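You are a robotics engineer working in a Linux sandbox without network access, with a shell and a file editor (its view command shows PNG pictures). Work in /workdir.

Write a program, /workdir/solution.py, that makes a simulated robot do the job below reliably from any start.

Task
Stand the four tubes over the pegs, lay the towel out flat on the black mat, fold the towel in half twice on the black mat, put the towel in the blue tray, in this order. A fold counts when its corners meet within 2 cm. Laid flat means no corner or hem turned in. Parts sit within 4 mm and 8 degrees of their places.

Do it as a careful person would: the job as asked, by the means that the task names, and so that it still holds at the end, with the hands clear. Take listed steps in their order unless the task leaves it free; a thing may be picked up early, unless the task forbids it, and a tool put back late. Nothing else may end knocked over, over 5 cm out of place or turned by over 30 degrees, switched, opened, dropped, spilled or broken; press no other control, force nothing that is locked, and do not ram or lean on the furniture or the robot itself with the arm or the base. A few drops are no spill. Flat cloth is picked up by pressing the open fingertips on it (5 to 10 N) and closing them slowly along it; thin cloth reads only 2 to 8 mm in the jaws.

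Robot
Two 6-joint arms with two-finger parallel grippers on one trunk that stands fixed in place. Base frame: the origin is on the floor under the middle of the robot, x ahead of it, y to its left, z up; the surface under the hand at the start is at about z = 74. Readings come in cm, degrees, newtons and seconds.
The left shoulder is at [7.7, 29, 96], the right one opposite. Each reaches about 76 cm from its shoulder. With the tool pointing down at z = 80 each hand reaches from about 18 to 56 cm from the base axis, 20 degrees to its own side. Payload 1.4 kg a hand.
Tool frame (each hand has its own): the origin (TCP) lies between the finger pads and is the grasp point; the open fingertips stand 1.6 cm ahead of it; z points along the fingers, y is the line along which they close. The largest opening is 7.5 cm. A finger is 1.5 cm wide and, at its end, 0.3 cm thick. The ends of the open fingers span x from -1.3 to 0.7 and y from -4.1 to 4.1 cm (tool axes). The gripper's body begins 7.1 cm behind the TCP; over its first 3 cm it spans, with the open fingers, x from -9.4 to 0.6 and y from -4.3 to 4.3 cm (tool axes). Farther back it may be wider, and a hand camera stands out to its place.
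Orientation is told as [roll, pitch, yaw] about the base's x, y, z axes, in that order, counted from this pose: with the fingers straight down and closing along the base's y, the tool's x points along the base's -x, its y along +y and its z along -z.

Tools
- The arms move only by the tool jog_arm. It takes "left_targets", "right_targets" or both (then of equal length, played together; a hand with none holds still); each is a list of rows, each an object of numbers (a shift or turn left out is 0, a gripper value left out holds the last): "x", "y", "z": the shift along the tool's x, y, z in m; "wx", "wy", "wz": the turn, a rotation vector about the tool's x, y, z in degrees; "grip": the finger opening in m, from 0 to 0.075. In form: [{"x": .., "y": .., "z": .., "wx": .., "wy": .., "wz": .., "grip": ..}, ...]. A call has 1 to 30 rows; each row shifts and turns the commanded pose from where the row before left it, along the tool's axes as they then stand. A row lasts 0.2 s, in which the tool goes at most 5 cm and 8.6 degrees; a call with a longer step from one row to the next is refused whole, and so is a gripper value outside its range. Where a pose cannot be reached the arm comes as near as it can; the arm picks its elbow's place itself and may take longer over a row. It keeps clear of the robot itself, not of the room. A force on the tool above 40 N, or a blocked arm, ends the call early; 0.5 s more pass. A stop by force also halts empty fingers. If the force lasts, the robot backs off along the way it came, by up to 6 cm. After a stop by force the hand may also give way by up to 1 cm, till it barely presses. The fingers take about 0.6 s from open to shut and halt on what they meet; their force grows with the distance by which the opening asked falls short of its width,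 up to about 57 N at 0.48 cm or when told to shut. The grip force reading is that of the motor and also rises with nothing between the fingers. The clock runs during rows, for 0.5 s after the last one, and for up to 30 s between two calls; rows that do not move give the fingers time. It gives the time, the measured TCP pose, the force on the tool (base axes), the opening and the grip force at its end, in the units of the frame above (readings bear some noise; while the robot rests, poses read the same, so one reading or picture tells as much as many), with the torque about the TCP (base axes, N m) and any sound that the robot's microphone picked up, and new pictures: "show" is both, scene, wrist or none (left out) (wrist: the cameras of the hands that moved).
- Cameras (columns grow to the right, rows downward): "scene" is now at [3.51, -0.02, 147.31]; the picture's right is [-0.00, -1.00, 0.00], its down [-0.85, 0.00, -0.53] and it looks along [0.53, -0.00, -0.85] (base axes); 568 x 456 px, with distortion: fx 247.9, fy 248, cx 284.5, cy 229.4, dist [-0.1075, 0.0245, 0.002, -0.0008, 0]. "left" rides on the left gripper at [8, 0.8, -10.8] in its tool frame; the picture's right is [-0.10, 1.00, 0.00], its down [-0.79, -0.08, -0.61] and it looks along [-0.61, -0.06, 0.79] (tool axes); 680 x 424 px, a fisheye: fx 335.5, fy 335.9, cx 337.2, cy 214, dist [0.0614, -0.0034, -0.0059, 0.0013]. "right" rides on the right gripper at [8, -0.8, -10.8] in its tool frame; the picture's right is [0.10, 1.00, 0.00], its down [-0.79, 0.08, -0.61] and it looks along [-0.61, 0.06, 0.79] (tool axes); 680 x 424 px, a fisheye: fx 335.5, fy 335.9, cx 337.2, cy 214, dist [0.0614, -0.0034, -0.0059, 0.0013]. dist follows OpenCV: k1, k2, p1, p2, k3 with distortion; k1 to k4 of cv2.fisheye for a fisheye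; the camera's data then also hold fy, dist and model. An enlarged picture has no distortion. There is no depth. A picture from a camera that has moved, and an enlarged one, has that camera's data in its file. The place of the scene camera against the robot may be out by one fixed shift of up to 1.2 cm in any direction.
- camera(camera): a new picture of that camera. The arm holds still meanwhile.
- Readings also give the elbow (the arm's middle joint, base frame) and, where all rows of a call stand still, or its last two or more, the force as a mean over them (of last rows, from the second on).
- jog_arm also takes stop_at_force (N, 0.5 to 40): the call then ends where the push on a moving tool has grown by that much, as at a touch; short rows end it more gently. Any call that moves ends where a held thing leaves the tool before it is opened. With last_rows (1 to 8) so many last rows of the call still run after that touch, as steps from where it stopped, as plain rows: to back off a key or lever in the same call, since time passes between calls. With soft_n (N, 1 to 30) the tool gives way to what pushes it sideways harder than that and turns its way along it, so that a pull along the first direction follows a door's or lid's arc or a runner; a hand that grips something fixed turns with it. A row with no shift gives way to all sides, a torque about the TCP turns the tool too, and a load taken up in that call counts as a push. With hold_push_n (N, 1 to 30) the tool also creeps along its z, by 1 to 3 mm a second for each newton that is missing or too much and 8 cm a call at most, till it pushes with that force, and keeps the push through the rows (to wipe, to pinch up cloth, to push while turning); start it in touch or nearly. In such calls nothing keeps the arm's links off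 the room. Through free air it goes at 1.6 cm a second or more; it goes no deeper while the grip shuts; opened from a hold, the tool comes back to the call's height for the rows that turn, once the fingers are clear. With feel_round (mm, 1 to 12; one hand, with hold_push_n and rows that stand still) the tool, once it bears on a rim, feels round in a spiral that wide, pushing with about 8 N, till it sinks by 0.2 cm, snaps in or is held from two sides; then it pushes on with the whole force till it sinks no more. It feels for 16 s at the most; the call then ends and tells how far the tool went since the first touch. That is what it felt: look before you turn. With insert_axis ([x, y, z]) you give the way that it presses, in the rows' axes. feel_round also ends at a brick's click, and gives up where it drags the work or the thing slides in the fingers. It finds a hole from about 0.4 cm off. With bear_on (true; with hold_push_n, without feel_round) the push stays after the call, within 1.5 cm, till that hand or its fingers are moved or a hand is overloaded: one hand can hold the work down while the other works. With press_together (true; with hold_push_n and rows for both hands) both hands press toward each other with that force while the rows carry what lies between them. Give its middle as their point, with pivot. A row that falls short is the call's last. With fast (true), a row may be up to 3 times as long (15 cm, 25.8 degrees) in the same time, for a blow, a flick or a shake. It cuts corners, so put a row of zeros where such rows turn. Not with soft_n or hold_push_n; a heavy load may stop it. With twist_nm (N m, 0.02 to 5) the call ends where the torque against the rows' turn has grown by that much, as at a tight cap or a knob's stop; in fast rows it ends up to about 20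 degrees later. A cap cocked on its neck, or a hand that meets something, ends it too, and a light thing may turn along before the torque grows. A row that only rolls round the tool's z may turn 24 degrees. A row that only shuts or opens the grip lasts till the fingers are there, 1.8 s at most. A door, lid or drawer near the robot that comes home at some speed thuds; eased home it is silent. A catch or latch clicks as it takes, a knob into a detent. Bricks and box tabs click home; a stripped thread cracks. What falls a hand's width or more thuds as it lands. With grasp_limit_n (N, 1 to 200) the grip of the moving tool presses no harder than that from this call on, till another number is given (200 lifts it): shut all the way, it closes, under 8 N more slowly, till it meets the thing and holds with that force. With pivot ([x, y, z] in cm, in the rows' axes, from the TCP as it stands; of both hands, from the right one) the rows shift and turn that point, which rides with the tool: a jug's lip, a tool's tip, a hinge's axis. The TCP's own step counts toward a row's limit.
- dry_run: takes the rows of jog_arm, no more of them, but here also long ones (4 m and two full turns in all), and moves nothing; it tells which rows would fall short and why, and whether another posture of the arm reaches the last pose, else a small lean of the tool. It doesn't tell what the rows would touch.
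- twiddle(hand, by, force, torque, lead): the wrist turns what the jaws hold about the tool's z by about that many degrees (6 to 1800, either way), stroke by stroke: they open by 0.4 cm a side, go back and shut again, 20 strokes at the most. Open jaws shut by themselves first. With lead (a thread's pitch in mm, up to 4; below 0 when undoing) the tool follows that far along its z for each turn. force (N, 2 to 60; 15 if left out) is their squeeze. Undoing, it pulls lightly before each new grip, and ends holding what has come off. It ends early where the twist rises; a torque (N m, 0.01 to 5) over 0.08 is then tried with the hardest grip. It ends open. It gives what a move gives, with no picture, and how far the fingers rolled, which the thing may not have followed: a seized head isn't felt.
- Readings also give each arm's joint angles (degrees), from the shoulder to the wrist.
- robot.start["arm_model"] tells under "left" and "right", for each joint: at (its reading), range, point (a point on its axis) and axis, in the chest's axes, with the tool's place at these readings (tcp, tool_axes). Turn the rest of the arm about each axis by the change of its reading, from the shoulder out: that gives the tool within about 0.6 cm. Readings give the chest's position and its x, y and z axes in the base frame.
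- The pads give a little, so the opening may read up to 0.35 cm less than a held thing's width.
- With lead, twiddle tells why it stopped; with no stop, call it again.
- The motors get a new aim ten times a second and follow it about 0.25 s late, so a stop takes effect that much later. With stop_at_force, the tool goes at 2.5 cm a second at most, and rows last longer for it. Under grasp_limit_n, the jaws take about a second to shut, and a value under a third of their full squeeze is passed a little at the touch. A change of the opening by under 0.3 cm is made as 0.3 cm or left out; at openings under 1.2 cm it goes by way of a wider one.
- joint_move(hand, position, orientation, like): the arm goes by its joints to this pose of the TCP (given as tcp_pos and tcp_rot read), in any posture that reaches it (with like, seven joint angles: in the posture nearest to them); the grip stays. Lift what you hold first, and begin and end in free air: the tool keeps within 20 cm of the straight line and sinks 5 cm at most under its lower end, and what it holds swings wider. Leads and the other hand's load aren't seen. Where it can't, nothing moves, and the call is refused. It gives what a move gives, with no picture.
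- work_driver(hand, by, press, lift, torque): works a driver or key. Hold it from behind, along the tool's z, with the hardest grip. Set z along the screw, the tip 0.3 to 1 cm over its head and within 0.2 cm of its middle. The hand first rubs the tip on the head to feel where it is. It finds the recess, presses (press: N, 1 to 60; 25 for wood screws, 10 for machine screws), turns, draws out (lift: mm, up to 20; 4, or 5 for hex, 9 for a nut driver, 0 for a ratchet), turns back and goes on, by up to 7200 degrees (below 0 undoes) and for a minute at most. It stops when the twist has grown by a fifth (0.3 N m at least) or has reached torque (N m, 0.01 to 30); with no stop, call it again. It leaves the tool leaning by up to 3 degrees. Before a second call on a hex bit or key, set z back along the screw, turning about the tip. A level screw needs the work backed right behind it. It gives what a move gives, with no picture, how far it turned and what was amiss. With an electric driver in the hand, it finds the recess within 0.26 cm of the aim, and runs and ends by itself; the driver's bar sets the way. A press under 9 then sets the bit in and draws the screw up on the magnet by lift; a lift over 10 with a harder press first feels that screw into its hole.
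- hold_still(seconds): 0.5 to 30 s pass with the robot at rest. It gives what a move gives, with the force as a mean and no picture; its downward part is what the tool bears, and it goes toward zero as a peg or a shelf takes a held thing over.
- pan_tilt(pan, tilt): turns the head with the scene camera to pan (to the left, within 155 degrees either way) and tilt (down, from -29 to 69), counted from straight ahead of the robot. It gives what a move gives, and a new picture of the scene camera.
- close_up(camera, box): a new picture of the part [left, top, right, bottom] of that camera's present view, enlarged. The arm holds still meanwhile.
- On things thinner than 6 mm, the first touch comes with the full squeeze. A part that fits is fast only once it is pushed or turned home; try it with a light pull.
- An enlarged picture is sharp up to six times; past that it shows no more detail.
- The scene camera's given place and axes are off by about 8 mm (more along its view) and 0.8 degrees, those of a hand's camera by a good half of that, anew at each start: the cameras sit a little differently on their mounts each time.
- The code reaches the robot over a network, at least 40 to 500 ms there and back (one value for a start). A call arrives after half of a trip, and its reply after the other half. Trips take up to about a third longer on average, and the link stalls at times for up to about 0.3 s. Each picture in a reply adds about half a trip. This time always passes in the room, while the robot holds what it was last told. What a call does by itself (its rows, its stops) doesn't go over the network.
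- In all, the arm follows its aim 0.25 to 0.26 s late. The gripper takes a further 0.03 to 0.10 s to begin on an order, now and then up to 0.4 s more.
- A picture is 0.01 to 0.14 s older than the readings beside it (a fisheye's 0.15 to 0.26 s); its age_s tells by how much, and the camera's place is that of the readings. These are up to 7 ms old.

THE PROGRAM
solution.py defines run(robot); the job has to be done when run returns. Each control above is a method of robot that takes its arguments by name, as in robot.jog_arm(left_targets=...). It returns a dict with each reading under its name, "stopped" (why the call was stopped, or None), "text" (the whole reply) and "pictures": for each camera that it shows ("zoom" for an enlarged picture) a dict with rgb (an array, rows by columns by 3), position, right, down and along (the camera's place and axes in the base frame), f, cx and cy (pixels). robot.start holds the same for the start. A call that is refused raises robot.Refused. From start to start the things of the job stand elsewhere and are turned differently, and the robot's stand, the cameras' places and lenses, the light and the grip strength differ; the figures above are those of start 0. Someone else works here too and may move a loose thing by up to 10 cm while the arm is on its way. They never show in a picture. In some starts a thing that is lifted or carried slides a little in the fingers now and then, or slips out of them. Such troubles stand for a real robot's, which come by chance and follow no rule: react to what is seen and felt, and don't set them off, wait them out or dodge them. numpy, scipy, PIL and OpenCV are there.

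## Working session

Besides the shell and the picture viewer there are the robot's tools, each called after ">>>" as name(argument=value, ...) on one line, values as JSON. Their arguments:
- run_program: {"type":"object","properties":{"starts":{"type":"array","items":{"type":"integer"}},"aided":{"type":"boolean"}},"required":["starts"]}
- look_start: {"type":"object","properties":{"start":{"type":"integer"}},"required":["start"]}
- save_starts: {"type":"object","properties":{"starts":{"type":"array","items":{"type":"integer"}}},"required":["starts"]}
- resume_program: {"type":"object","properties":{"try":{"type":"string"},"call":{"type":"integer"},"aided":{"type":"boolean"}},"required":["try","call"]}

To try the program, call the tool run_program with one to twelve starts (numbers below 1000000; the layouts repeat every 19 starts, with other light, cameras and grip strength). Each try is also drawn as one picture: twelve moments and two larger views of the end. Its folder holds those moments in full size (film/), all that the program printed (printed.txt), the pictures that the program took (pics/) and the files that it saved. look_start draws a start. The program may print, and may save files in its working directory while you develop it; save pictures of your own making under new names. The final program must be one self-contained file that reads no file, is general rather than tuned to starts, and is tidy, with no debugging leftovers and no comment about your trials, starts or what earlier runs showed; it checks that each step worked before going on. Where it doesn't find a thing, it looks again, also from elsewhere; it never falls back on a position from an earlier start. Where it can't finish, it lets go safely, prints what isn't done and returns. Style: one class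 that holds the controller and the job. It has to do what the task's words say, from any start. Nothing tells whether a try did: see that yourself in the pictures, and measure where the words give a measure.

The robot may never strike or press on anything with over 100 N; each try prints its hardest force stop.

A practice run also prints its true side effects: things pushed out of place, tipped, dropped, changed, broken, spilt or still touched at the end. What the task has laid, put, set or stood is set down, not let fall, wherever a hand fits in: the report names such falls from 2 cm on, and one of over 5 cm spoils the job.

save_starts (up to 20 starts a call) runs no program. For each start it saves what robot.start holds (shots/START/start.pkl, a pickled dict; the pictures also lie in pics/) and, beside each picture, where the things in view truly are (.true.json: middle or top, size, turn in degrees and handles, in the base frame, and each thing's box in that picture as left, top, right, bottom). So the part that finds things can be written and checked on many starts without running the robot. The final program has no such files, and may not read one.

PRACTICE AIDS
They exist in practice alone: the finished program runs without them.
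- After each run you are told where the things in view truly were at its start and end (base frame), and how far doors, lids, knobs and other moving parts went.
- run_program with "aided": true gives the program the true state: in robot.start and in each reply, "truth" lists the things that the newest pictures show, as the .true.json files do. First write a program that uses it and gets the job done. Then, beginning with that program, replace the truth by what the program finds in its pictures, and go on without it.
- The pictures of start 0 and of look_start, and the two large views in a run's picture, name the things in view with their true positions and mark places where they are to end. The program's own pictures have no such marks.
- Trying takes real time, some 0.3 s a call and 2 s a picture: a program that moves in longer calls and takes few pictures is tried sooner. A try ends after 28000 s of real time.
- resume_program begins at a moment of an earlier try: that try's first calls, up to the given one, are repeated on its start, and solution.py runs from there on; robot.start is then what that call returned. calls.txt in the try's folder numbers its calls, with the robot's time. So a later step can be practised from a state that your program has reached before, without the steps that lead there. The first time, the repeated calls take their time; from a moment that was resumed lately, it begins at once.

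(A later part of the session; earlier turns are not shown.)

```bash
cd /workdir; python3 -c "
import json
for i in range(14,19):
    d={}
    for c in ['scene','left','right']:
        t=json.load(open(f'shots/{i}/pics/000_{c}.true.json'))
        for o in (t if isinstance(t,list) else t.get('things',t)):
            o=dict(o); o.pop('box',None)
            d[json.dumps(o)]=1
    print('---',i)
    for k in sorted(d): print(k[:330])
"
python3 -c "
import pickle,cv2,numpy as np
ims=[]
for i in range(19):
    s=pickle.load(open(f'shots/{i}/start.pkl','rb'))
    print(i,s['left_tcp_pos'],s['right_tcp_pos'],s['head pan, tilt'],s['pictures']['scene']['rgb'].shape,s['pictures']['scene']['f'],s['pictures']['left']['rgb'].shape,s['pictures']['left']['f'])
    im=s['pictures']['scene']['rgb'][100:330,80:500]
    ims.append(im)
ims.append(ims[0]*0)
M=np.vstack([np.hstack(ims[r*4:r*4+4]) for r in range(5)])
cv2.imwrite('pics/m0.png',M[:,:,::-1])
"
```

```text
--- 14
{"name": "black mat", "top": [43.0, 3.5, 74.3], "size": [41.6, 35.6], "yaw": -90.0}
{"name": "blue tray", "centre": [33.8, 39.3, 75.1], "size": [22.0, 18.0, 2.2], "yaw": -96.0, "tilt": 0, "foot_top_z": [74.0, 76.2]}
{"name": "peg drainer", "centre": [57.1, -28.5, 76.5], "size": [11.5, 11.5, 5.0], "yaw": 89.0, "tilt": 0, "foot_top_z": [74.0, 79.0]}
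{"name": "rinsed tube", "centre": [28.0, -25.4, 77.3], "size": [2.7, 2.7, 6.5], "yaw": 93.0, "tilt": 0, "foot_top_z": [74.0, 80.5]}
{"name": "rinsed tube", "centre": [33.7, -26.2, 77.3], "size": [2.7, 2.7, 6.5], "yaw": 157.0, "tilt": 0, "foot_top_z": [74.0, 80.5]}
{"name": "rinsed tube", "centre": [38.0, -20.1, 77.3], "size": [2.7, 2.7, 6.5], "yaw": -1.0, "tilt": 0, "foot_top_z": [74.0, 80.5]}
{"name": "rinsed tube", "centre": [39.2, -25.8, 77.3], "size": [2.7, 2.7, 6.5], "yaw": 179.0, "tilt": 0, "foot_top_z": [74.0, 80.5]}
{"name": "towel", "centre": [58.9, 40.1, 75.9], "corners": [[54.9, 30.6, 74.5], [68.2, 32.6, 74.5], [64.9, 49.4, 74.8], [51.0, 47.3, 74.9]], "top_z": 78.7, "own_corners": [[53.7, 44.8, 77.2], [54.9, 30.6, 74.5], [68.2, 32.6, 74.5], [64.9, 49.4, 74.8]], "lies_open": 0.31}
{"name": "tray", "top": [33.8, 39.3, 74.4], "size": [21.4, 17.4], "yaw": -96.0}
--- 15
{"name": "black mat", "top": [48.0, -1.5, 74.3], "size": [41.6, 35.6], "yaw": -90.0}
{"name": "blue tray", "centre": [36.6, 32.6, 75.1], "size": [22.0, 18.0, 2.2], "yaw": -90.0, "tilt": 0, "foot_top_z": [74.0, 76.2]}
{"name": "low tub", "centre": [56.4, 36.3, 76.0], "size": [19.0, 16.0, 4.0], "yaw": -90.0, "tilt": 0, "foot_top_z": [74.0, 78.0]}
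{"name": "peg drainer", "centre": [69.0, -32.3, 76.5], "size": [11.5, 11.5, 5.0], "yaw": -27.0, "tilt": 0, "foot_top_z": [74.0, 79.0]}
{"name": "rinsed tube", "centre": [29.9, -23.9, 77.3], "size": [2.7, 2.7, 6.5], "yaw": 165.0, "tilt": 0, "foot_top_z": [74.0, 80.5]}
{"name": "rinsed tube", "centre": [40.6, -32.8, 77.3], "size": [2.7, 2.7, 6.5], "yaw": 28.0, "tilt": 0, "foot_top_z": [74.0, 80.5]}
{"name": "rinsed tube", "centre": [50.2, -39.1, 77.3], "size": [2.7, 2.7, 6.5], "yaw": -73.0, "tilt": 0, "foot_top_z": [74.0, 80.5]}
{"name": "rinsed tube", "centre": [53.4, -32.7, 77.3], "size": [2.7, 2.7, 6.5], "yaw": 84.0, "tilt": 0, "foot_top_z": [74.0, 80.5]}
{"name": "towel", "centre": [56.0, 36.4, 75.9], "corners": [[50.5, 27.8, 74.5], [63.9, 27.4, 74.5], [63.6, 44.5, 74.8], [49.5, 44.9, 74.9]], "top_z": 78.7, "own_corners": [[51.8, 42.0, 77.2], [50.5, 27.8, 74.5], [63.9, 27.4, 74.5], [63.6, 44.5, 74.8]], "lies_open": 0.3}
{"name": "tray", "top": [36.6, 32.6, 74.4], "size": [21.4, 17.4], "yaw": -90.0}
--- 16
{"name": "black mat", "top": [38.0, 3.5, 74.3], "size": [41.6, 35.6], "yaw": -90.0}
{"name": "blue tray", "centre": [28.0, 38.1, 75.1], "size": [22.0, 18.0, 2.2], "yaw": -83.0, "tilt": 0, "foot_top_z": [74.0, 76.2]}
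{"name": "low tub", "centre": [52.2, 36.4, 76.0], "size": [19.0, 16.0, 4.0], "yaw": -90.0, "tilt": 0, "foot_top_z": [74.0, 78.0]}
{"name": "peg drainer", "centre": [50.9, -25.7, 76.5], "size": [11.5, 11.5, 5.0], "yaw": 89.0, "tilt": 0, "foot_top_z": [74.0, 79.0]}
{"name": "rinsed tube", "centre": [24.1, -24.3, 77.3], "size": [2.7, 2.7, 6.5], "yaw": -8.0, "tilt": 0, "foot_top_z": [74.0, 80.5]}
{"name": "rinsed tube", "centre": [31.3, -28.6, 77.3], "size": [2.7, 2.7, 6.5], "yaw": -176.0, "tilt": 0, "foot_top_z": [74.0, 80.5]}
{"name": "rinsed tube", "centre": [31.9, -22.6, 77.3], "size": [2.7, 2.7, 6.5], "yaw": 89.0, "tilt": 0, "foot_top_z": [74.0, 80.5]}
{"name": "rinsed tube", "centre": [40.3, -33.5, 77.3], "size": [2.7, 2.7, 6.5], "yaw": -150.0, "tilt": 0, "foot_top_z": [74.0, 80.5]}
{"name": "towel", "centre": [51.8, 36.5, 75.9], "corners": [[46.2, 27.9, 74.5], [59.6, 27.6, 74.5], [59.3, 44.6, 74.8], [45.3, 45.0, 74.9]], "top_z": 78.7, "own_corners": [[47.5, 42.1, 77.2], [46.2, 27.9, 74.5], [59.6, 27.6, 74.5], [59.3, 44.6, 74.8]], "lies_open": 0.3}
{"name": "tray", "top": [28.0, 38.1, 74.4], "size": [21.4, 17.4], "yaw": -83.0}
--- 17
{"name": "black mat", "top": [48.0, -1.5, 74.3], "size": [41.6, 35.6], "yaw": -90.0}
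{"name": "blue tray", "centre": [40.6, 34.6, 75.1], "size": [22.0, 18.0, 2.2], "yaw": -92.0, "tilt": 0, "foot_top_z": [74.0, 76.2]}
{"name": "peg drainer", "centre": [56.6, -33.3, 76.5], "size": [11.5, 11.5, 5.0], "yaw": -2.0, "tilt": 0, "foot_top_z": [74.0, 79.0]}
{"name": "rinsed tube", "centre": [31.7, -38.7, 77.3], "size": [2.7, 2.7, 6.5], "yaw": 162.0, "tilt": 0, "foot_top_z": [74.0, 80.5]}
{"name": "rinsed tube", "centre": [33.6, -27.7, 77.3], "size": [2.7, 2.7, 6.5], "yaw": -156.0, "tilt": 0, "foot_top_z": [74.0, 80.5]}
{"name": "rinsed tube", "centre": [36.3, -32.9, 77.3], "size": [2.7, 2.7, 6.5], "yaw": -143.0, "tilt": 0, "foot_top_z": [74.0, 80.5]}
{"name": "rinsed tube", "centre": [37.4, -39.0, 77.3], "size": [2.7, 2.7, 6.5], "yaw": -5.0, "tilt": 0, "foot_top_z": [74.0, 80.5]}
{"name": "towel", "centre": [67.8, 32.2, 75.9], "corners": [[72.9, 21.4, 74.5], [77.3, 37.9, 74.8], [63.9, 42.1, 74.9], [60.1, 25.4, 74.5]], "top_z": 78.7, "own_corners": [[65.3, 38.7, 77.2], [60.1, 25.4, 74.5], [72.9, 21.4, 74.5], [77.3, 37.9, 74.8]], "lies_open": 0.31}
{"name": "tray", "top": [40.6, 34.6, 74.4], "size": [21.4, 17.4], "yaw": -92.0}
--- 18
{"name": "black mat", "top": [38.0, 3.5, 74.3], "size": [41.6, 35.6], "yaw": -90.0}
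{"name": "blue tray", "centre": [29.7, 39.5, 75.1], "size": [22.0, 18.0, 2.2], "yaw": -89.0, "tilt": 0, "foot_top_z": [74.0, 76.2]}
{"name": "low tub", "centre": [51.4, 38.0, 76.0], "size": [19.0, 16.0, 4.0], "yaw": -77.0, "tilt": 0, "foot_top_z": [74.0, 78.0]}
{"name": "peg drainer", "centre": [53.9, -27.7, 76.5], "size": [11.5, 11.5, 5.0], "yaw": 34.0, "tilt": 0, "foot_top_z": [74.0, 79.0]}
{"name": "rinsed tube", "centre": [26.1, -24.4, 77.3], "size": [2.7, 2.7, 6.5], "yaw": -16.0, "tilt": 0, "foot_top_z": [74.0, 80.5]}
{"name": "rinsed tube", "centre": [31.3, -23.7, 77.3], "size": [2.7, 2.7, 6.5], "yaw": -152.0, "tilt": 0, "foot_top_z": [74.0, 80.5]}
{"name": "rinsed tube", "centre": [32.9, -32.2, 77.3], "size": [2.7, 2.7, 6.5], "yaw": 153.0, "tilt": 0, "foot_top_z": [74.0, 80.5]}
{"name": "rinsed tube", "centre": [38.4, -25.4, 77.3], "size": [2.7, 2.7, 6.5], "yaw": -179.0, "tilt": 0, "foot_top_z": [74.0, 80.5]}
{"name": "towel", "centre": [51.0, 38.1, 75.9], "corners": [[47.6, 28.4, 74.5], [60.7, 31.1, 74.5], [56.4, 47.7, 74.8], [42.7, 44.8, 74.9]], "top_z": 78.7, "own_corners": [[45.5, 42.5, 77.2], [47.6, 28.4, 74.5], [60.7, 31.1, 74.5], [56.4, 47.7, 74.8]], "lies_open": 0.31}
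{"name": "tray", "top": [29.7, 39.5, 74.4], "size": [21.4, 17.4], "yaw": -89.0}
0 [30.6, 12.89, 96.1] [29.95, -14.51, 96.02] [-0.1, 57.8] (456, 568, 3) 247.9 (424, 680, 3) 335.5
1 [32.15, 8.02, 96.29] [23.26, -49.55, 102.2] [-2.3, 59.0] (456, 568, 3) 283.4 (424, 680, 3) 335.5
2 [31.07, 11.83, 99.15] [25.22, -47.79, 99.93] [7.0, 59.5] (456, 568, 3) 301.5 (424, 680, 3) 335.5
3 [31.02, 10.48, 96.46] [33.59, -20.65, 96.04] [1.8, 60.5] (456, 568, 3) 314.0 (424, 680, 3) 335.5
4 [26.72, 6.59, 96.0] [24.74, -47.99, 95.83] [5.4, 60.5] (456, 568, 3) 291.8 (424, 680, 3) 335.5
5 [25.39, 9.67, 100.57] [34.81, -18.6, 96.05] [2.2, 61.5] (456, 568, 3) 246.7 (424, 680, 3) 335.5
6 [26.64, 6.45, 96.1] [30.25, -13.53, 96.03] [-0.1, 58.0] (456, 568, 3) 324.0 (424, 680, 3) 335.5
7 [30.37, 13.45, 96.1] [26.64, -46.24, 98.35] [12.2, 56.6] (456, 568, 3) 281.2 (424, 680, 3) 335.5
8 [31.88, 9.01, 96.11] [30.06, -14.39, 96.06] [3.4, 63.6] (456, 568, 3) 335.4 (424, 680, 3) 335.5
9 [30.32, 13.73, 101.68] [25.92, -46.36, 100.18] [8.3, 63.9] (456, 568, 3) 321.8 (424, 680, 3) 335.5
10 [30.23, 14.08, 100.32] [25.11, -10.16, 101.6] [6.0, 60.1] (456, 568, 3) 320.1 (424, 680, 3) 335.5
11 [26.3, 6.43, 96.28] [34.13, -25.37, 96.03] [4.7, 63.0] (456, 568, 3) 262.2 (424, 680, 3) 335.5
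12 [26.97, 4.34, 96.2] [27.89, -56.82, 96.15] [-6.2, 62.6] (456, 568, 3) 314.5 (424, 680, 3) 335.5
13 [30.35, 14.34, 96.11] [26.57, -46.27, 98.28] [2.7, 54.0] (456, 568, 3) 267.1 (424, 680, 3) 335.5
14 [25.48, 9.1, 100.9] [26.65, -45.87, 101.08] [11.7, 60.1] (456, 568, 3) 337.8 (424, 680, 3) 335.5
15 [32.08, 10.08, 96.04] [25.0, -48.06, 100.61] [0.0, 58.2] (456, 568, 3) 275.1 (424, 680, 3) 335.5
16 [30.11, 14.9, 102.22] [30.23, -14.11, 98.52] [9.1, 63.3] (456, 568, 3) 252.9 (424, 680, 3) 335.5
17 [31.73, 9.47, 96.2] [32.81, -21.8, 96.02] [-2.8, 59.1] (456, 568, 3) 270.9 (424, 680, 3) 335.5
18 [31.55, 11.09, 96.08] [31.21, -11.2, 96.07] [6.4, 63.2] (456, 568, 3) 265.1 (424, 680, 3) 335.5
```

View /workdir/pics/m0.png

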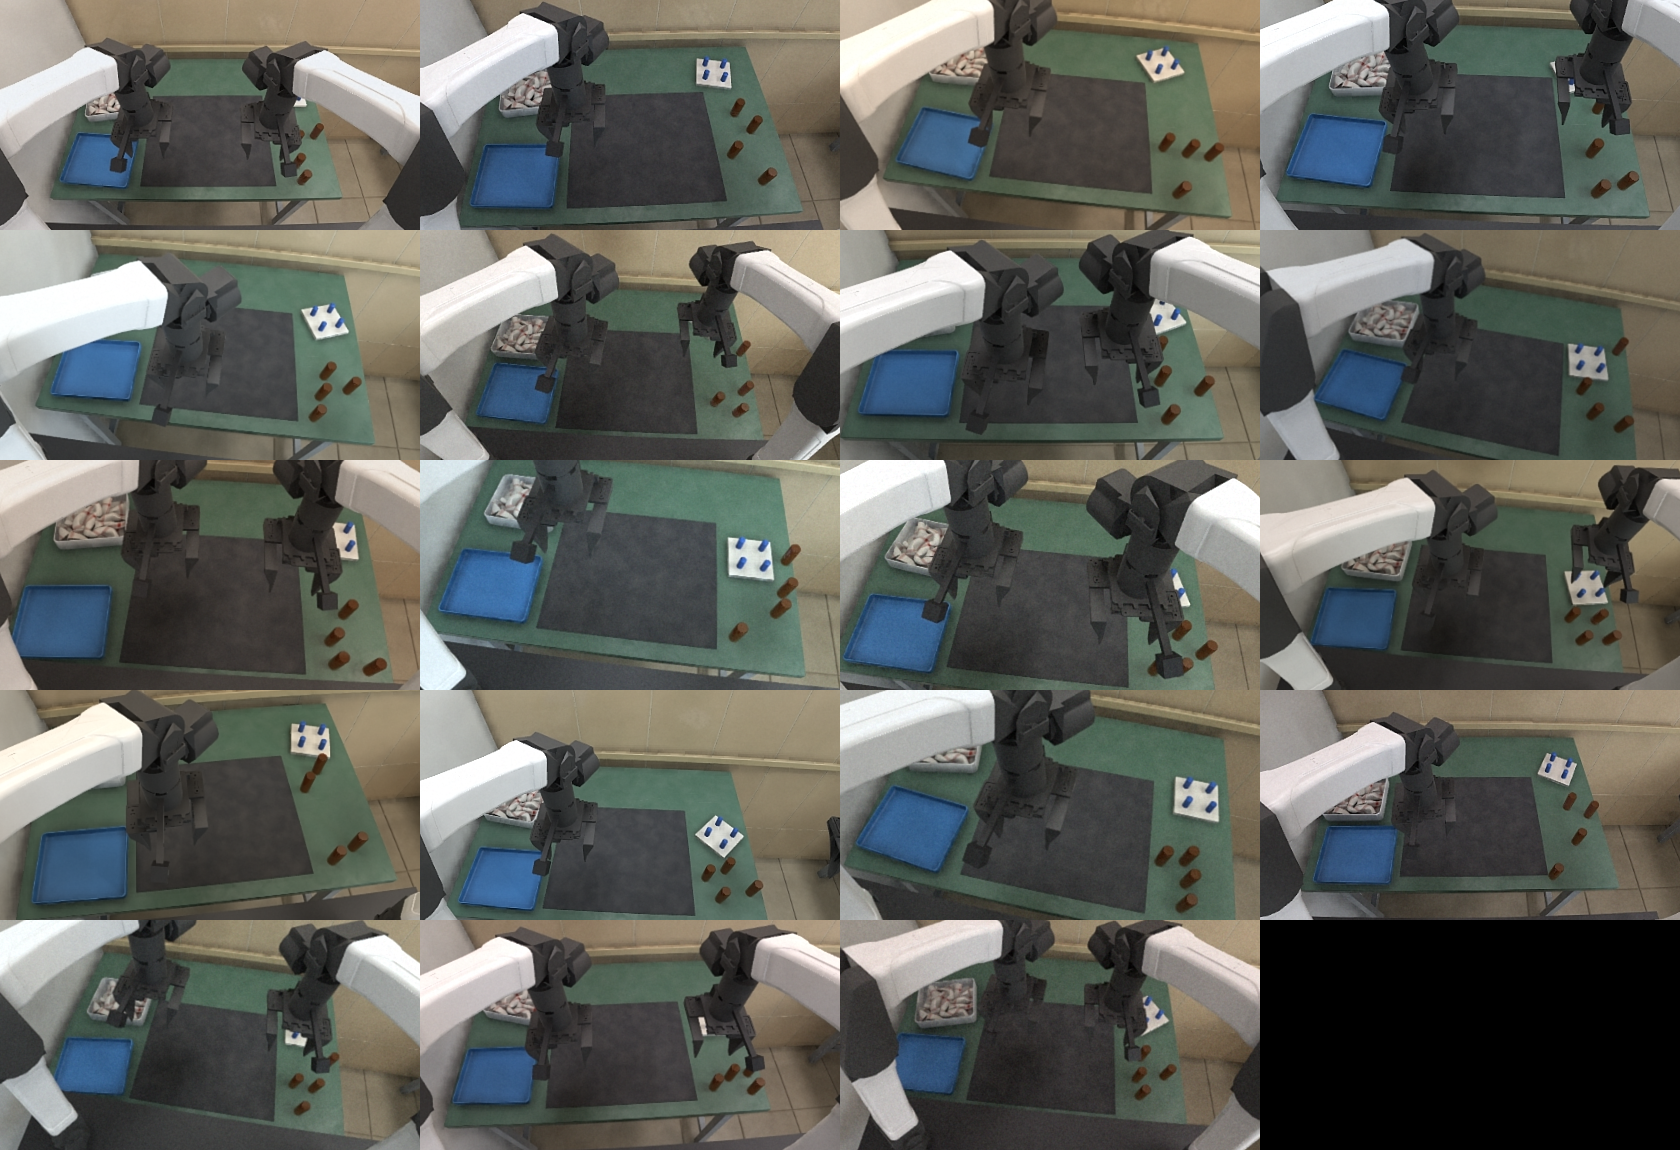

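```bash
cd /workdir; cat > helper_probe.py <<'E'
X=1
E
cat > solution.py <<'E'
import numpy as np, os, sys, time, pickle
def run(robot):
    print(os.getcwd(), os.listdir('.'), sys.path, __file__ if '__file__' in globals() else None)
    try:
        import helper_probe; print('import ok')
    except Exception as e: print('import failed', e)
    print([m for m in dir(robot) if not m.startswith('_')])
    print(robot.start.get('truth'))
    r=robot.joint_move(hand='left', position=[20,50,105], orientation=[0,0,50])
    print(r['text']); print({k:v for k,v in r.items() if k not in('text',)})
    r=robot.camera(camera='scene'); print(r['text']); print(r.keys())
    for t in r['truth']:
        print(t)
        if t['name'] in ('towel','peg drainer'):
            b=t['box']; cx=(b[0]+b[2])/2; cy=(b[1]+b[3])/2
            z=robot.close_up(camera='scene', box=[int(cx-47),int(cy-38),int(cx+47),int(cy+38)])
            print(z['text']); print({k:(v if k!='rgb' else v.shape) for k,v in z['pictures']['zoom'].items()})
    r=robot.jog_arm(right_targets=[dict(y=0.04)]*4+[dict(z=0.03)]*2, show='both'); print(r['text'])
    r=robot.jog_arm(right_targets=[dict()]*2); print(r['text'])
    r=robot.jog_arm(right_targets=[dict(x=-0.005)]); print(r['text'])
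    r=robot.jog_arm(right_targets=[dict(x=-0.005)]); print(r['text'])
    r=robot.jog_arm(right_targets=[dict(x=-0.005)]); print(r['text'])
    r=robot.jog_arm(right_targets=[dict(x=0.015)]); print(r['text'])
    r=robot.dry_run(right_targets=[dict(x=-0.45)]); print(r)
    z=robot.close_up(camera='right', box=[227,141,453,283]); print(z['text'])
    print({k:(v if k!='rgb' else v.shape) for k,v in z['pictures']['zoom'].items()})
E
```

```text
(no output)
```

>>> run_program(starts=[1], aided=true)

```text
start 1: the program crashed; ended at 0 s after 1 calls; force stops 0; side effects: none; picture: runs/003_start1/film.png
truly, at the start (base frame, cm): peg drainer middle [68.2, -32.3, 76.5], turned -11.0 degrees; rinsed tube middle [46.2, -39.5, 77.3], turned 118.0 degrees; rinsed tube middle [52.4, -36.0, 77.3], turned 145.0 degrees; rinsed tube middle [30.0, -38.7, 77.3], turned -11.0 degrees; rinsed tube middle [38.3, -31.7, 77.3], turned 26.0 degrees; towel middle [61.9, 27.5, 75.9], its own corners [[57.2, 32.6, 77.2], [57.3, 18.4, 74.5], [70.6, 19.3, 74.5], [68.7, 36.3, 74.8]], 31% lying open; black mat top [43.0, -6.5, 74.3], turned -90.0 degrees; tray top [34.4, 28.4, 74.4], turned -92.0 degrees; blue tray middle [34.4, 28.4, 75.1], turned -92.0 degrees; low tub middle [62.4, 27.4, 76.0], turned -85.0 degrees
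truly, at the end (base frame, cm): peg drainer middle [68.2, -32.3, 76.5], turned -11.0 degrees; rinsed tube middle [46.2, -39.5, 77.3], turned 118.0 degrees; rinsed tube middle [52.4, -36.0, 77.3], turned 145.0 degrees; rinsed tube middle [30.0, -38.7, 77.3], turned -11.0 degrees; rinsed tube middle [38.3, -31.7, 77.3], turned 26.0 degrees; towel middle [61.9, 27.5, 75.9], its own corners [[57.2, 32.6, 77.2], [57.3, 18.4, 74.5], [70.6, 19.3, 74.5], [68.7, 36.3, 74.8]], 31% lying open; black mat top [43.0, -6.5, 74.3], turned -90.0 degrees; tray top [34.4, 28.4, 74.4], turned -92.0 degrees; blue tray middle [34.4, 28.4, 75.1], turned -92.0 degrees; low tub middle [62.4, 27.4, 76.0], turned -85.0 degrees
import failed No module named 'helper_probe'
['Refused', 'start']
[{'name': 'peg drainer', 'centre': [68.2, -32.3, 76.5], 'size': [11.5, 11.5, 5.0], 'yaw': -11.0, 'tilt': 0, 'foot_top_z': [74.0, 79.0]}, {'name': 'rinsed tube', 'centre': [46.2, -39.5, 77.3], 'size': [2.7, 2.7, 6.5], 'yaw': 118.0, 'tilt': 0, 'foot_top_z': [74.0, 80.5]}, {'name': 'rinsed tube', 'centre': [52.4, -36.0, 77.3], 'size': [2.7, 2.7, 6.5], 'yaw': 145.0, 'tilt': 0, 'foot_top_z': [74.0, 80.5]}, {'name': 'rinsed tube', 'centre': [30.0, -38.7, 77.3], 'size': [2.7, 2.7, 6.5], 'yaw': -11.0, 'tilt': 0, 'foot_top_z': [74.0, 80.5]}, {'name': 'rinsed tube', 'centre': [38.3, -31.7, 77.3], 'size': [2.7, 2.7, 6.5], 'yaw': 26.0, 'tilt': 0, 'foot_top_z': [74.0, 80.5]}, {'name': 'towel', 'centre': [61.9, 27.5, 75.9], 'corners': [[57.3, 18.4, 74.5], [70.6, 19.3, 74.5], [68.7, 36.3, 74.8], [54.7, 35.3, 74.9]], 'top_z': 78.7, 'own_corners': [[57.2, 32.6, 77.2], [57.3, 18.4, 74.5], [70.6, 19.3, 74.5], [68.7, 36.3, 74.8]], 'lies_open': 0.31}, {'name': 'black mat', 'top': [43.0, -6.5, 74.3], 'size': [41.6, 35.6], 'yaw':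 -90.0}, {'name': 'tray', 'top': [34.4, 28.4, 74.4], 'size': [21.4, 17.4], 'yaw': -92.0}, {'name': 'blue tray', 'centre': [34.4, 28.4, 75.1], 'size': [22.0, 18.0, 2.2], 'yaw': -92.0, 'tilt': 0, 'foot_top_z': [74.0, 76.2]}, {'name': 'low tub', 'centre': [62.4, 27.4, 76.0], 'size': [19.0, 16.0, 4.0], 'yaw': -85.0, 'tilt': 0, 'foot_top_z': [74.0, 78.0]}]
Traceback (most recent call last):
  File "solution.py", line 9, in run
    r=robot.joint_move(hand='left', position=[20,50,105], orientation=[0,0,50])
Refused: it found no way there; nothing moved
```

```bash
cd /workdir; rm helper_probe.py; mkdir -p dev; cat > dev/kin0.py <<'E'
import numpy as np, pickle
from scipy.spatial.transform import Rotation as Ro
np.set_printoptions(precision=3,suppress=True,linewidth=160)
def zero_model(m,q0):
    P=np.array(m['point'],float);A=np.array(m['axis'],float);t=np.array(m['tcp'],float);R=np.array(m['tool_axes']).T
    d=np.radians(np.array(q0)-np.array(m['at']))
    P=P.copy();A=A.copy()
    for i in range(7):
        if i==2: continue
        r=Ro.from_rotvec(A[i]/np.linalg.norm(A[i])*d[i]).as_matrix()
        P[i+1:]=(P[i+1:]-P[i])@r.T+P[i];A[i+1:]=A[i+1:]@r.T;t=r@(t-P[i])+P[i];R=r@R
    return P,A,t,R
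if __name__=='__main__':
  for i in [0,1,2,5]:
    s=pickle.load(open(f'shots/{i}/start.pkl','rb'))
    for h in ['left','right']:
        P,A,t,R=zero_model(s['arm_model'][h],[0,0,0,90,90,90,0])
        print(i,h);print(np.hstack([P,A]));print(t,R.ravel())
E
python3 dev/kin0.py | head -40
```

```text
0 left
[[ 6.    30.    -4.09   0.     0.    -1.   ]
 [ 7.995 29.997  0.     0.     1.     0.   ]
 [ 7.995 29.997  0.     0.     0.     0.   ]
 [ 8.004 29.999 26.398  0.     1.    -0.   ]
 [32.5   29.993 32.408  0.     1.    -0.   ]
 [36.444 30.    25.002  1.    -0.     0.   ]
 [32.501 30.003 21.478 -0.    -0.     1.   ]]
[28.093 30.006  8.37 ] [-1.  0.  0.  0.  1.  0. -0.  0. -1.]
0 right
[[  6.    -30.     -4.09    0.      0.      1.   ]
 [  8.    -29.998   0.     -0.      1.      0.   ]
 [  8.    -29.998   0.      0.      0.      0.   ]
 [  8.009 -29.996  26.398  -0.      1.      0.   ]
 [ 32.504 -29.993  32.399  -0.      1.      0.   ]
 [ 36.446 -30.001  25.001  -1.     -0.      0.   ]
 [ 32.5   -29.999  21.468  -0.      0.     -1.   ]]
[ 28.1   -29.995   8.367] [-1. -0. -0. -0.  1.  0.  0.  0. -1.]
1 left
[[ 6.    30.    -4.09   0.     0.    -1.   ]
 [ 8.001 30.002  0.     0.     1.     0.   ]
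 [ 8.001 30.002  0.     0.     0.     0.   ]
 [ 8.    29.996 26.396  0.     1.    -0.   ]
 [32.505 29.992 32.396  0.     1.    -0.   ]
 [36.45  29.998 25.003  1.    -0.     0.   ]
 [32.507 29.996 21.476 -0.     0.     1.   ]]
[28.109 30.001  8.375] [-1.  0.  0.  0.  1. -0. -0. -0. -1.]
1 right
[[  6.    -30.     -4.09    0.      0.      1.   ]
 [  7.997 -29.995   0.     -0.      1.      0.   ]
 [  7.997 -29.995   0.      0.      0.      0.   ]
 [  7.997 -29.998  26.397  -0.      1.      0.   ]
 [ 32.498 -29.999  32.407  -0.      1.      0.   ]
 [ 36.451 -30.002  25.     -1.     -0.     -0.   ]
 [ 32.499 -29.995  21.477   0.     -0.     -1.   ]]
[ 28.098 -29.999   8.37 ] [-1. -0.  0. -0.  1. -0. -0.  0. -1.]
2 left
[[ 6.    30.    -4.09   0.     0.    -1.   ]
 [ 7.998 29.995 -0.     0.     1.     0.   ]
 [ 7.998 29.995 -0.     0.     0.     0.   ]
```

```bash
cd /workdir; cat > solution.py <<'E'
import numpy as np, os, sys, time, pickle
def run(robot):
    t0=time.time()
    r=robot.joint_move(hand='left', position=[14,55,100], orientation=[0,0,70])
    print(r['text']); print({k:v for k,v in r.items() if k not in('text',)}); print(time.time()-t0)
    r=robot.camera(camera='scene'); print(r['text']); print(r.keys()); print(time.time()-t0)
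    for t in r['truth']:
        if t['name'] in ('towel','peg drainer'):
            b=t['box']; cx=(b[0]+b[2])/2; cy=(b[1]+b[3])/2
            z=robot.close_up(camera='scene', box=[int(cx-47),int(cy-38),int(cx+47),int(cy+38)])
            print(z['text']); print({k:(v if k!='rgb' else v.shape) for k,v in z['pictures']['zoom'].items()}); print(time.time()-t0)
    r=robot.jog_arm(right_targets=[dict(y=0.04)]*4+[dict(z=0.03)]*2, show='both'); print(r['text']); print(time.time()-t0)
    r=robot.jog_arm(right_targets=[dict()]*2); print(r['text'])
    r=robot.jog_arm(right_targets=[dict(x=-0.005)]); print(r['text'])
    r=robot.jog_arm(right_targets=[dict(x=-0.005)]); print(r['text'])
    r=robot.jog_arm(right_targets=[dict(x=-0.005)]); print(r['text'])
    r=robot.jog_arm(right_targets=[dict(x=0.015)]); print(r['text']); print(time.time()-t0)
    r=robot.dry_run(right_targets=[dict(x=-0.45)]); print(r)
    z=robot.close_up(camera='right', box=[227,141,453,283]); print(z['text'])
    print({k:(v if k!='rgb' else v.shape) for k,v in z['pictures']['zoom'].items()}); print(time.time()-t0)
E
```

```text
(no output)
```

>>> run_program(starts=[1], aided=true)

```text
start 1: the program crashed; ended at 2 s after 2 calls; force stops 1, the hardest at 40 N; side effects: none; picture: runs/004_start1/film.png
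truly, at the start (base frame, cm): peg drainer middle [68.2, -32.3, 76.5], turned -11.0 degrees; rinsed tube middle [46.2, -39.5, 77.3], turned 118.0 degrees; rinsed tube middle [52.4, -36.0, 77.3], turned 145.0 degrees; rinsed tube middle [30.0, -38.7, 77.3], turned -11.0 degrees; rinsed tube middle [38.3, -31.7, 77.3], turned 26.0 degrees; towel middle [61.9, 27.5, 75.9], its own corners [[57.2, 32.6, 77.2], [57.3, 18.4, 74.5], [70.6, 19.3, 74.5], [68.7, 36.3, 74.8]], 31% lying open; black mat top [43.0, -6.5, 74.3], turned -90.0 degrees; tray top [34.4, 28.4, 74.4], turned -92.0 degrees; blue tray middle [34.4, 28.4, 75.1], turned -92.0 degrees; low tub middle [62.4, 27.4, 76.0], turned -85.0 degrees
truly, at the end (base frame, cm): peg drainer middle [68.2, -32.3, 76.5], turned -11.0 degrees; rinsed tube middle [46.2, -39.5, 77.3], turned 118.0 degrees; rinsed tube middle [52.4, -36.0, 77.3], turned 145.0 degrees; rinsed tube middle [30.0, -38.7, 77.3], turned -11.0 degrees; rinsed tube middle [38.3, -31.7, 77.3], turned 26.0 degrees; towel middle [61.9, 27.5, 75.9], its own corners [[57.2, 32.6, 77.2], [57.3, 18.4, 74.5], [70.6, 19.3, 74.5], [68.7, 36.3, 74.8]], 31% lying open; black mat top [43.0, -6.5, 74.3], turned -90.0 degrees; tray top [34.4, 28.4, 74.4], turned -92.0 degrees; blue tray middle [34.4, 28.4, 75.1], turned -92.0 degrees; low tub middle [62.4, 27.4, 76.0], turned -85.0 degrees
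02.2], 'right_tcp_rot': [-0.4, 0.2, -0.7], 'right_contact_force': [0.4, -0.2, 0.4], 'right_wrist_torque': [0.04, -0.03, -0.01], 'right_width': 7.5, 'right_gripper_force': 0.0, 'right_joint angles': [-41.9, 4.9, 0.0, 89.9, 85.1, 90.4, -41.2], 'right_elbow': [9.2, -32.81, 122.3], 'chest position': [-0.01, -0.0, 96.0], 'chest axes': [[1.0, 0.0002, 0.0], [-0.0002, 1.0, 0.0], [0.0, 0.0, 1.0]], 'head pan, tilt': [-2.3, 59.0], 'stops so far': '1, the hardest at 40 N', 'stopped (left hand)': 'the force on the tool passed its limit at 40 N (the readings are from after the stop); the commanded pose is now the measured one', 'truth': [{'name': 'peg drainer', 'centre': [68.2, -32.3, 76.5], 'size': [11.5, 11.5, 5.0], 'yaw': -11.0, 'tilt': 0, 'foot_top_z': [74.0, 79.0]}, {'name': 'rinsed tube', 'centre': [46.2, -39.5, 77.3], 'size': [2.7, 2.7, 6.5], 'yaw': 118.0, 'tilt': 0, 'foot_top_z': [74.0, 80.5]}, {'name': 'rinsed tube', 'centre': [52.4, -36.0, 77.3], 'size': [2.7, 2.7, 6.5], 'yaw': 145.0, 'tilt': 0, 'foot_top_z': [74.0, 80.5]}, {'name': 'rinsed tube', 'centre': [30.0, -38.7, 77.3], 'size': [2.7, 2.7, 6.5], 'yaw': -11.0, 'tilt': 0, 'foot_top_z': [74.0, 80.5]}, {'name': 'rinsed tube', 'centre': [38.3, -31.7, 77.3], 'size': [2.7, 2.7, 6.5], 'yaw': 26.0, 'tilt': 0, 'foot_top_z': [74.0, 80.5]}, {'name': 'towel', 'centre': [61.9, 27.5, 75.9], 'corners': [[57.3, 18.4, 74.5], [70.6, 19.3, 74.5], [68.7, 36.3, 74.8], [54.7, 35.3, 74.9]], 'top_z': 78.7, 'own_corners': [[57.2, 32.6, 77.2], [57.3, 18.4, 74.5], [70.6, 19.3, 74.5], [68.7, 36.3, 74.8]], 'lies_open': 0.31}, {'name': 'black mat', 'top': [43.0, -6.5, 74.3], 'size': [41.6, 35.6], 'yaw': -90.0}, {'name': 'tray', 'top': [34.4, 28.4, 74.4], 'size': [21.4, 17.4], 'yaw': -92.0}, {'name': 'blue tray', 'centre': [34.4, 28.4, 75.1], 'size':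 [22.0, 18.0, 2.2], 'yaw': -92.0, 'tilt': 0, 'foot_top_z': [74.0, 76.2]}, {'name': 'low tub', 'centre': [62.4, 27.4, 76.0], 'size': [19.0, 16.0, 4.0], 'yaw': -85.0, 'tilt': 0, 'foot_top_z': [74.0, 78.0]}], 'pictures': {}}
1.1585297584533691
taken
dict_keys(['stopped', 'text', 'taken', 'truth', 'pictures'])
1.9636354446411133
Traceback (most recent call last):
  File "solution.py", line 9, in run
    b=t['box']; cx=(b[0]+b[2])/2; cy=(b[1]+b[3])/2
      ~^^^^^^^
KeyError: 'box'
```

```bash
cd /workdir; head -c 1500 runs/004_start1/printed.txt; ls runs/004_start1 runs/004_start1/*/; cat runs/004_start1/calls.txt
```

```text
t: 1.8
left_tcp_pos: [36.78, 34.9, 97.76]
left_tcp_rot: [-4.7, 0.9, 32.1]
left_contact_force: [-8.3, -2.4, -4.2]
left_wrist_torque: [-0.01, 0.02, -0.05]
left_width: 6.86
left_gripper_force: 0.0
left_joint angles: [-14.0, 17.1, 0.0, 85.6, 76.6, 85.3, 18.2]
left_elbow: [15.51, 32.38, 121.21]
right_tcp_pos: [23.29, -49.52, 102.2]
right_tcp_rot: [-0.4, 0.2, -0.7]
right_contact_force: [0.4, -0.2, 0.4]
right_wrist_torque: [0.04, -0.03, -0.01]
right_width: 7.5
right_gripper_force: 0.0
right_joint angles: [-41.9, 4.9, 0.0, 89.9, 85.1, 90.4, -41.2]
right_elbow: [9.2, -32.81, 122.3]
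chest position: [-0.01, -0.0, 96.0]
chest axes: [[1.0, 0.0002, 0.0], [-0.0002, 1.0, 0.0], [0.0, 0.0, 1.0]]
head pan, tilt: [-2.3, 59.0]
stops so far: 1, the hardest at 40 N
stopped (left hand): the force on the tool passed its limit at 40 N (the readings are from after the stop); the commanded pose is now the measured one
{'stopped': 'stopped (left hand): the force on the tool passed its limit at 40 N (the readings are from after the stop); the commanded pose is now the measured one', 't': 1.8, 'left_tcp_pos': [36.78, 34.9, 97.76], 'left_tcp_rot': [-4.7, 0.9, 32.1], 'left_contact_force': [-8.3, -2.4, -4.2], 'left_wrist_torque': [-0.01, 0.02, -0.05], 'left_width': 6.86, 'left_gripper_force': 0.0, 'left_joint angles': [-14.0, 17.1, 0.0, 85.6, 76.6, 85.3, 18.2], 'left_elbow': [15.51, 32.38, 121.21], 'right_tcp_pos': [23.29, -49.52, 102.2], 'right_tcp_rot': [-0.4, 0.2, -0.7], 'right_contact_force': [0.4, -0.2, runs/004_start1:
calls.txt
film
film.png
pics
printed.txt
solution.py

runs/004_start1/film/:
00_0s.png
01_0s.png
02_0s.png
03_2s.png
04_2s.png
05_2s.png
06_2s.png
07_2s.png
08_2s.png
09_2s.png
10_2s.png
11_2s.png

runs/004_start1/pics/:
000_left.json
000_left.png
000_right.json
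000_right.png
000_scene.json
000_scene.png
002_scene.json
002_scene.png
1 1.8 s joint_move
2 2.1 s camera
```

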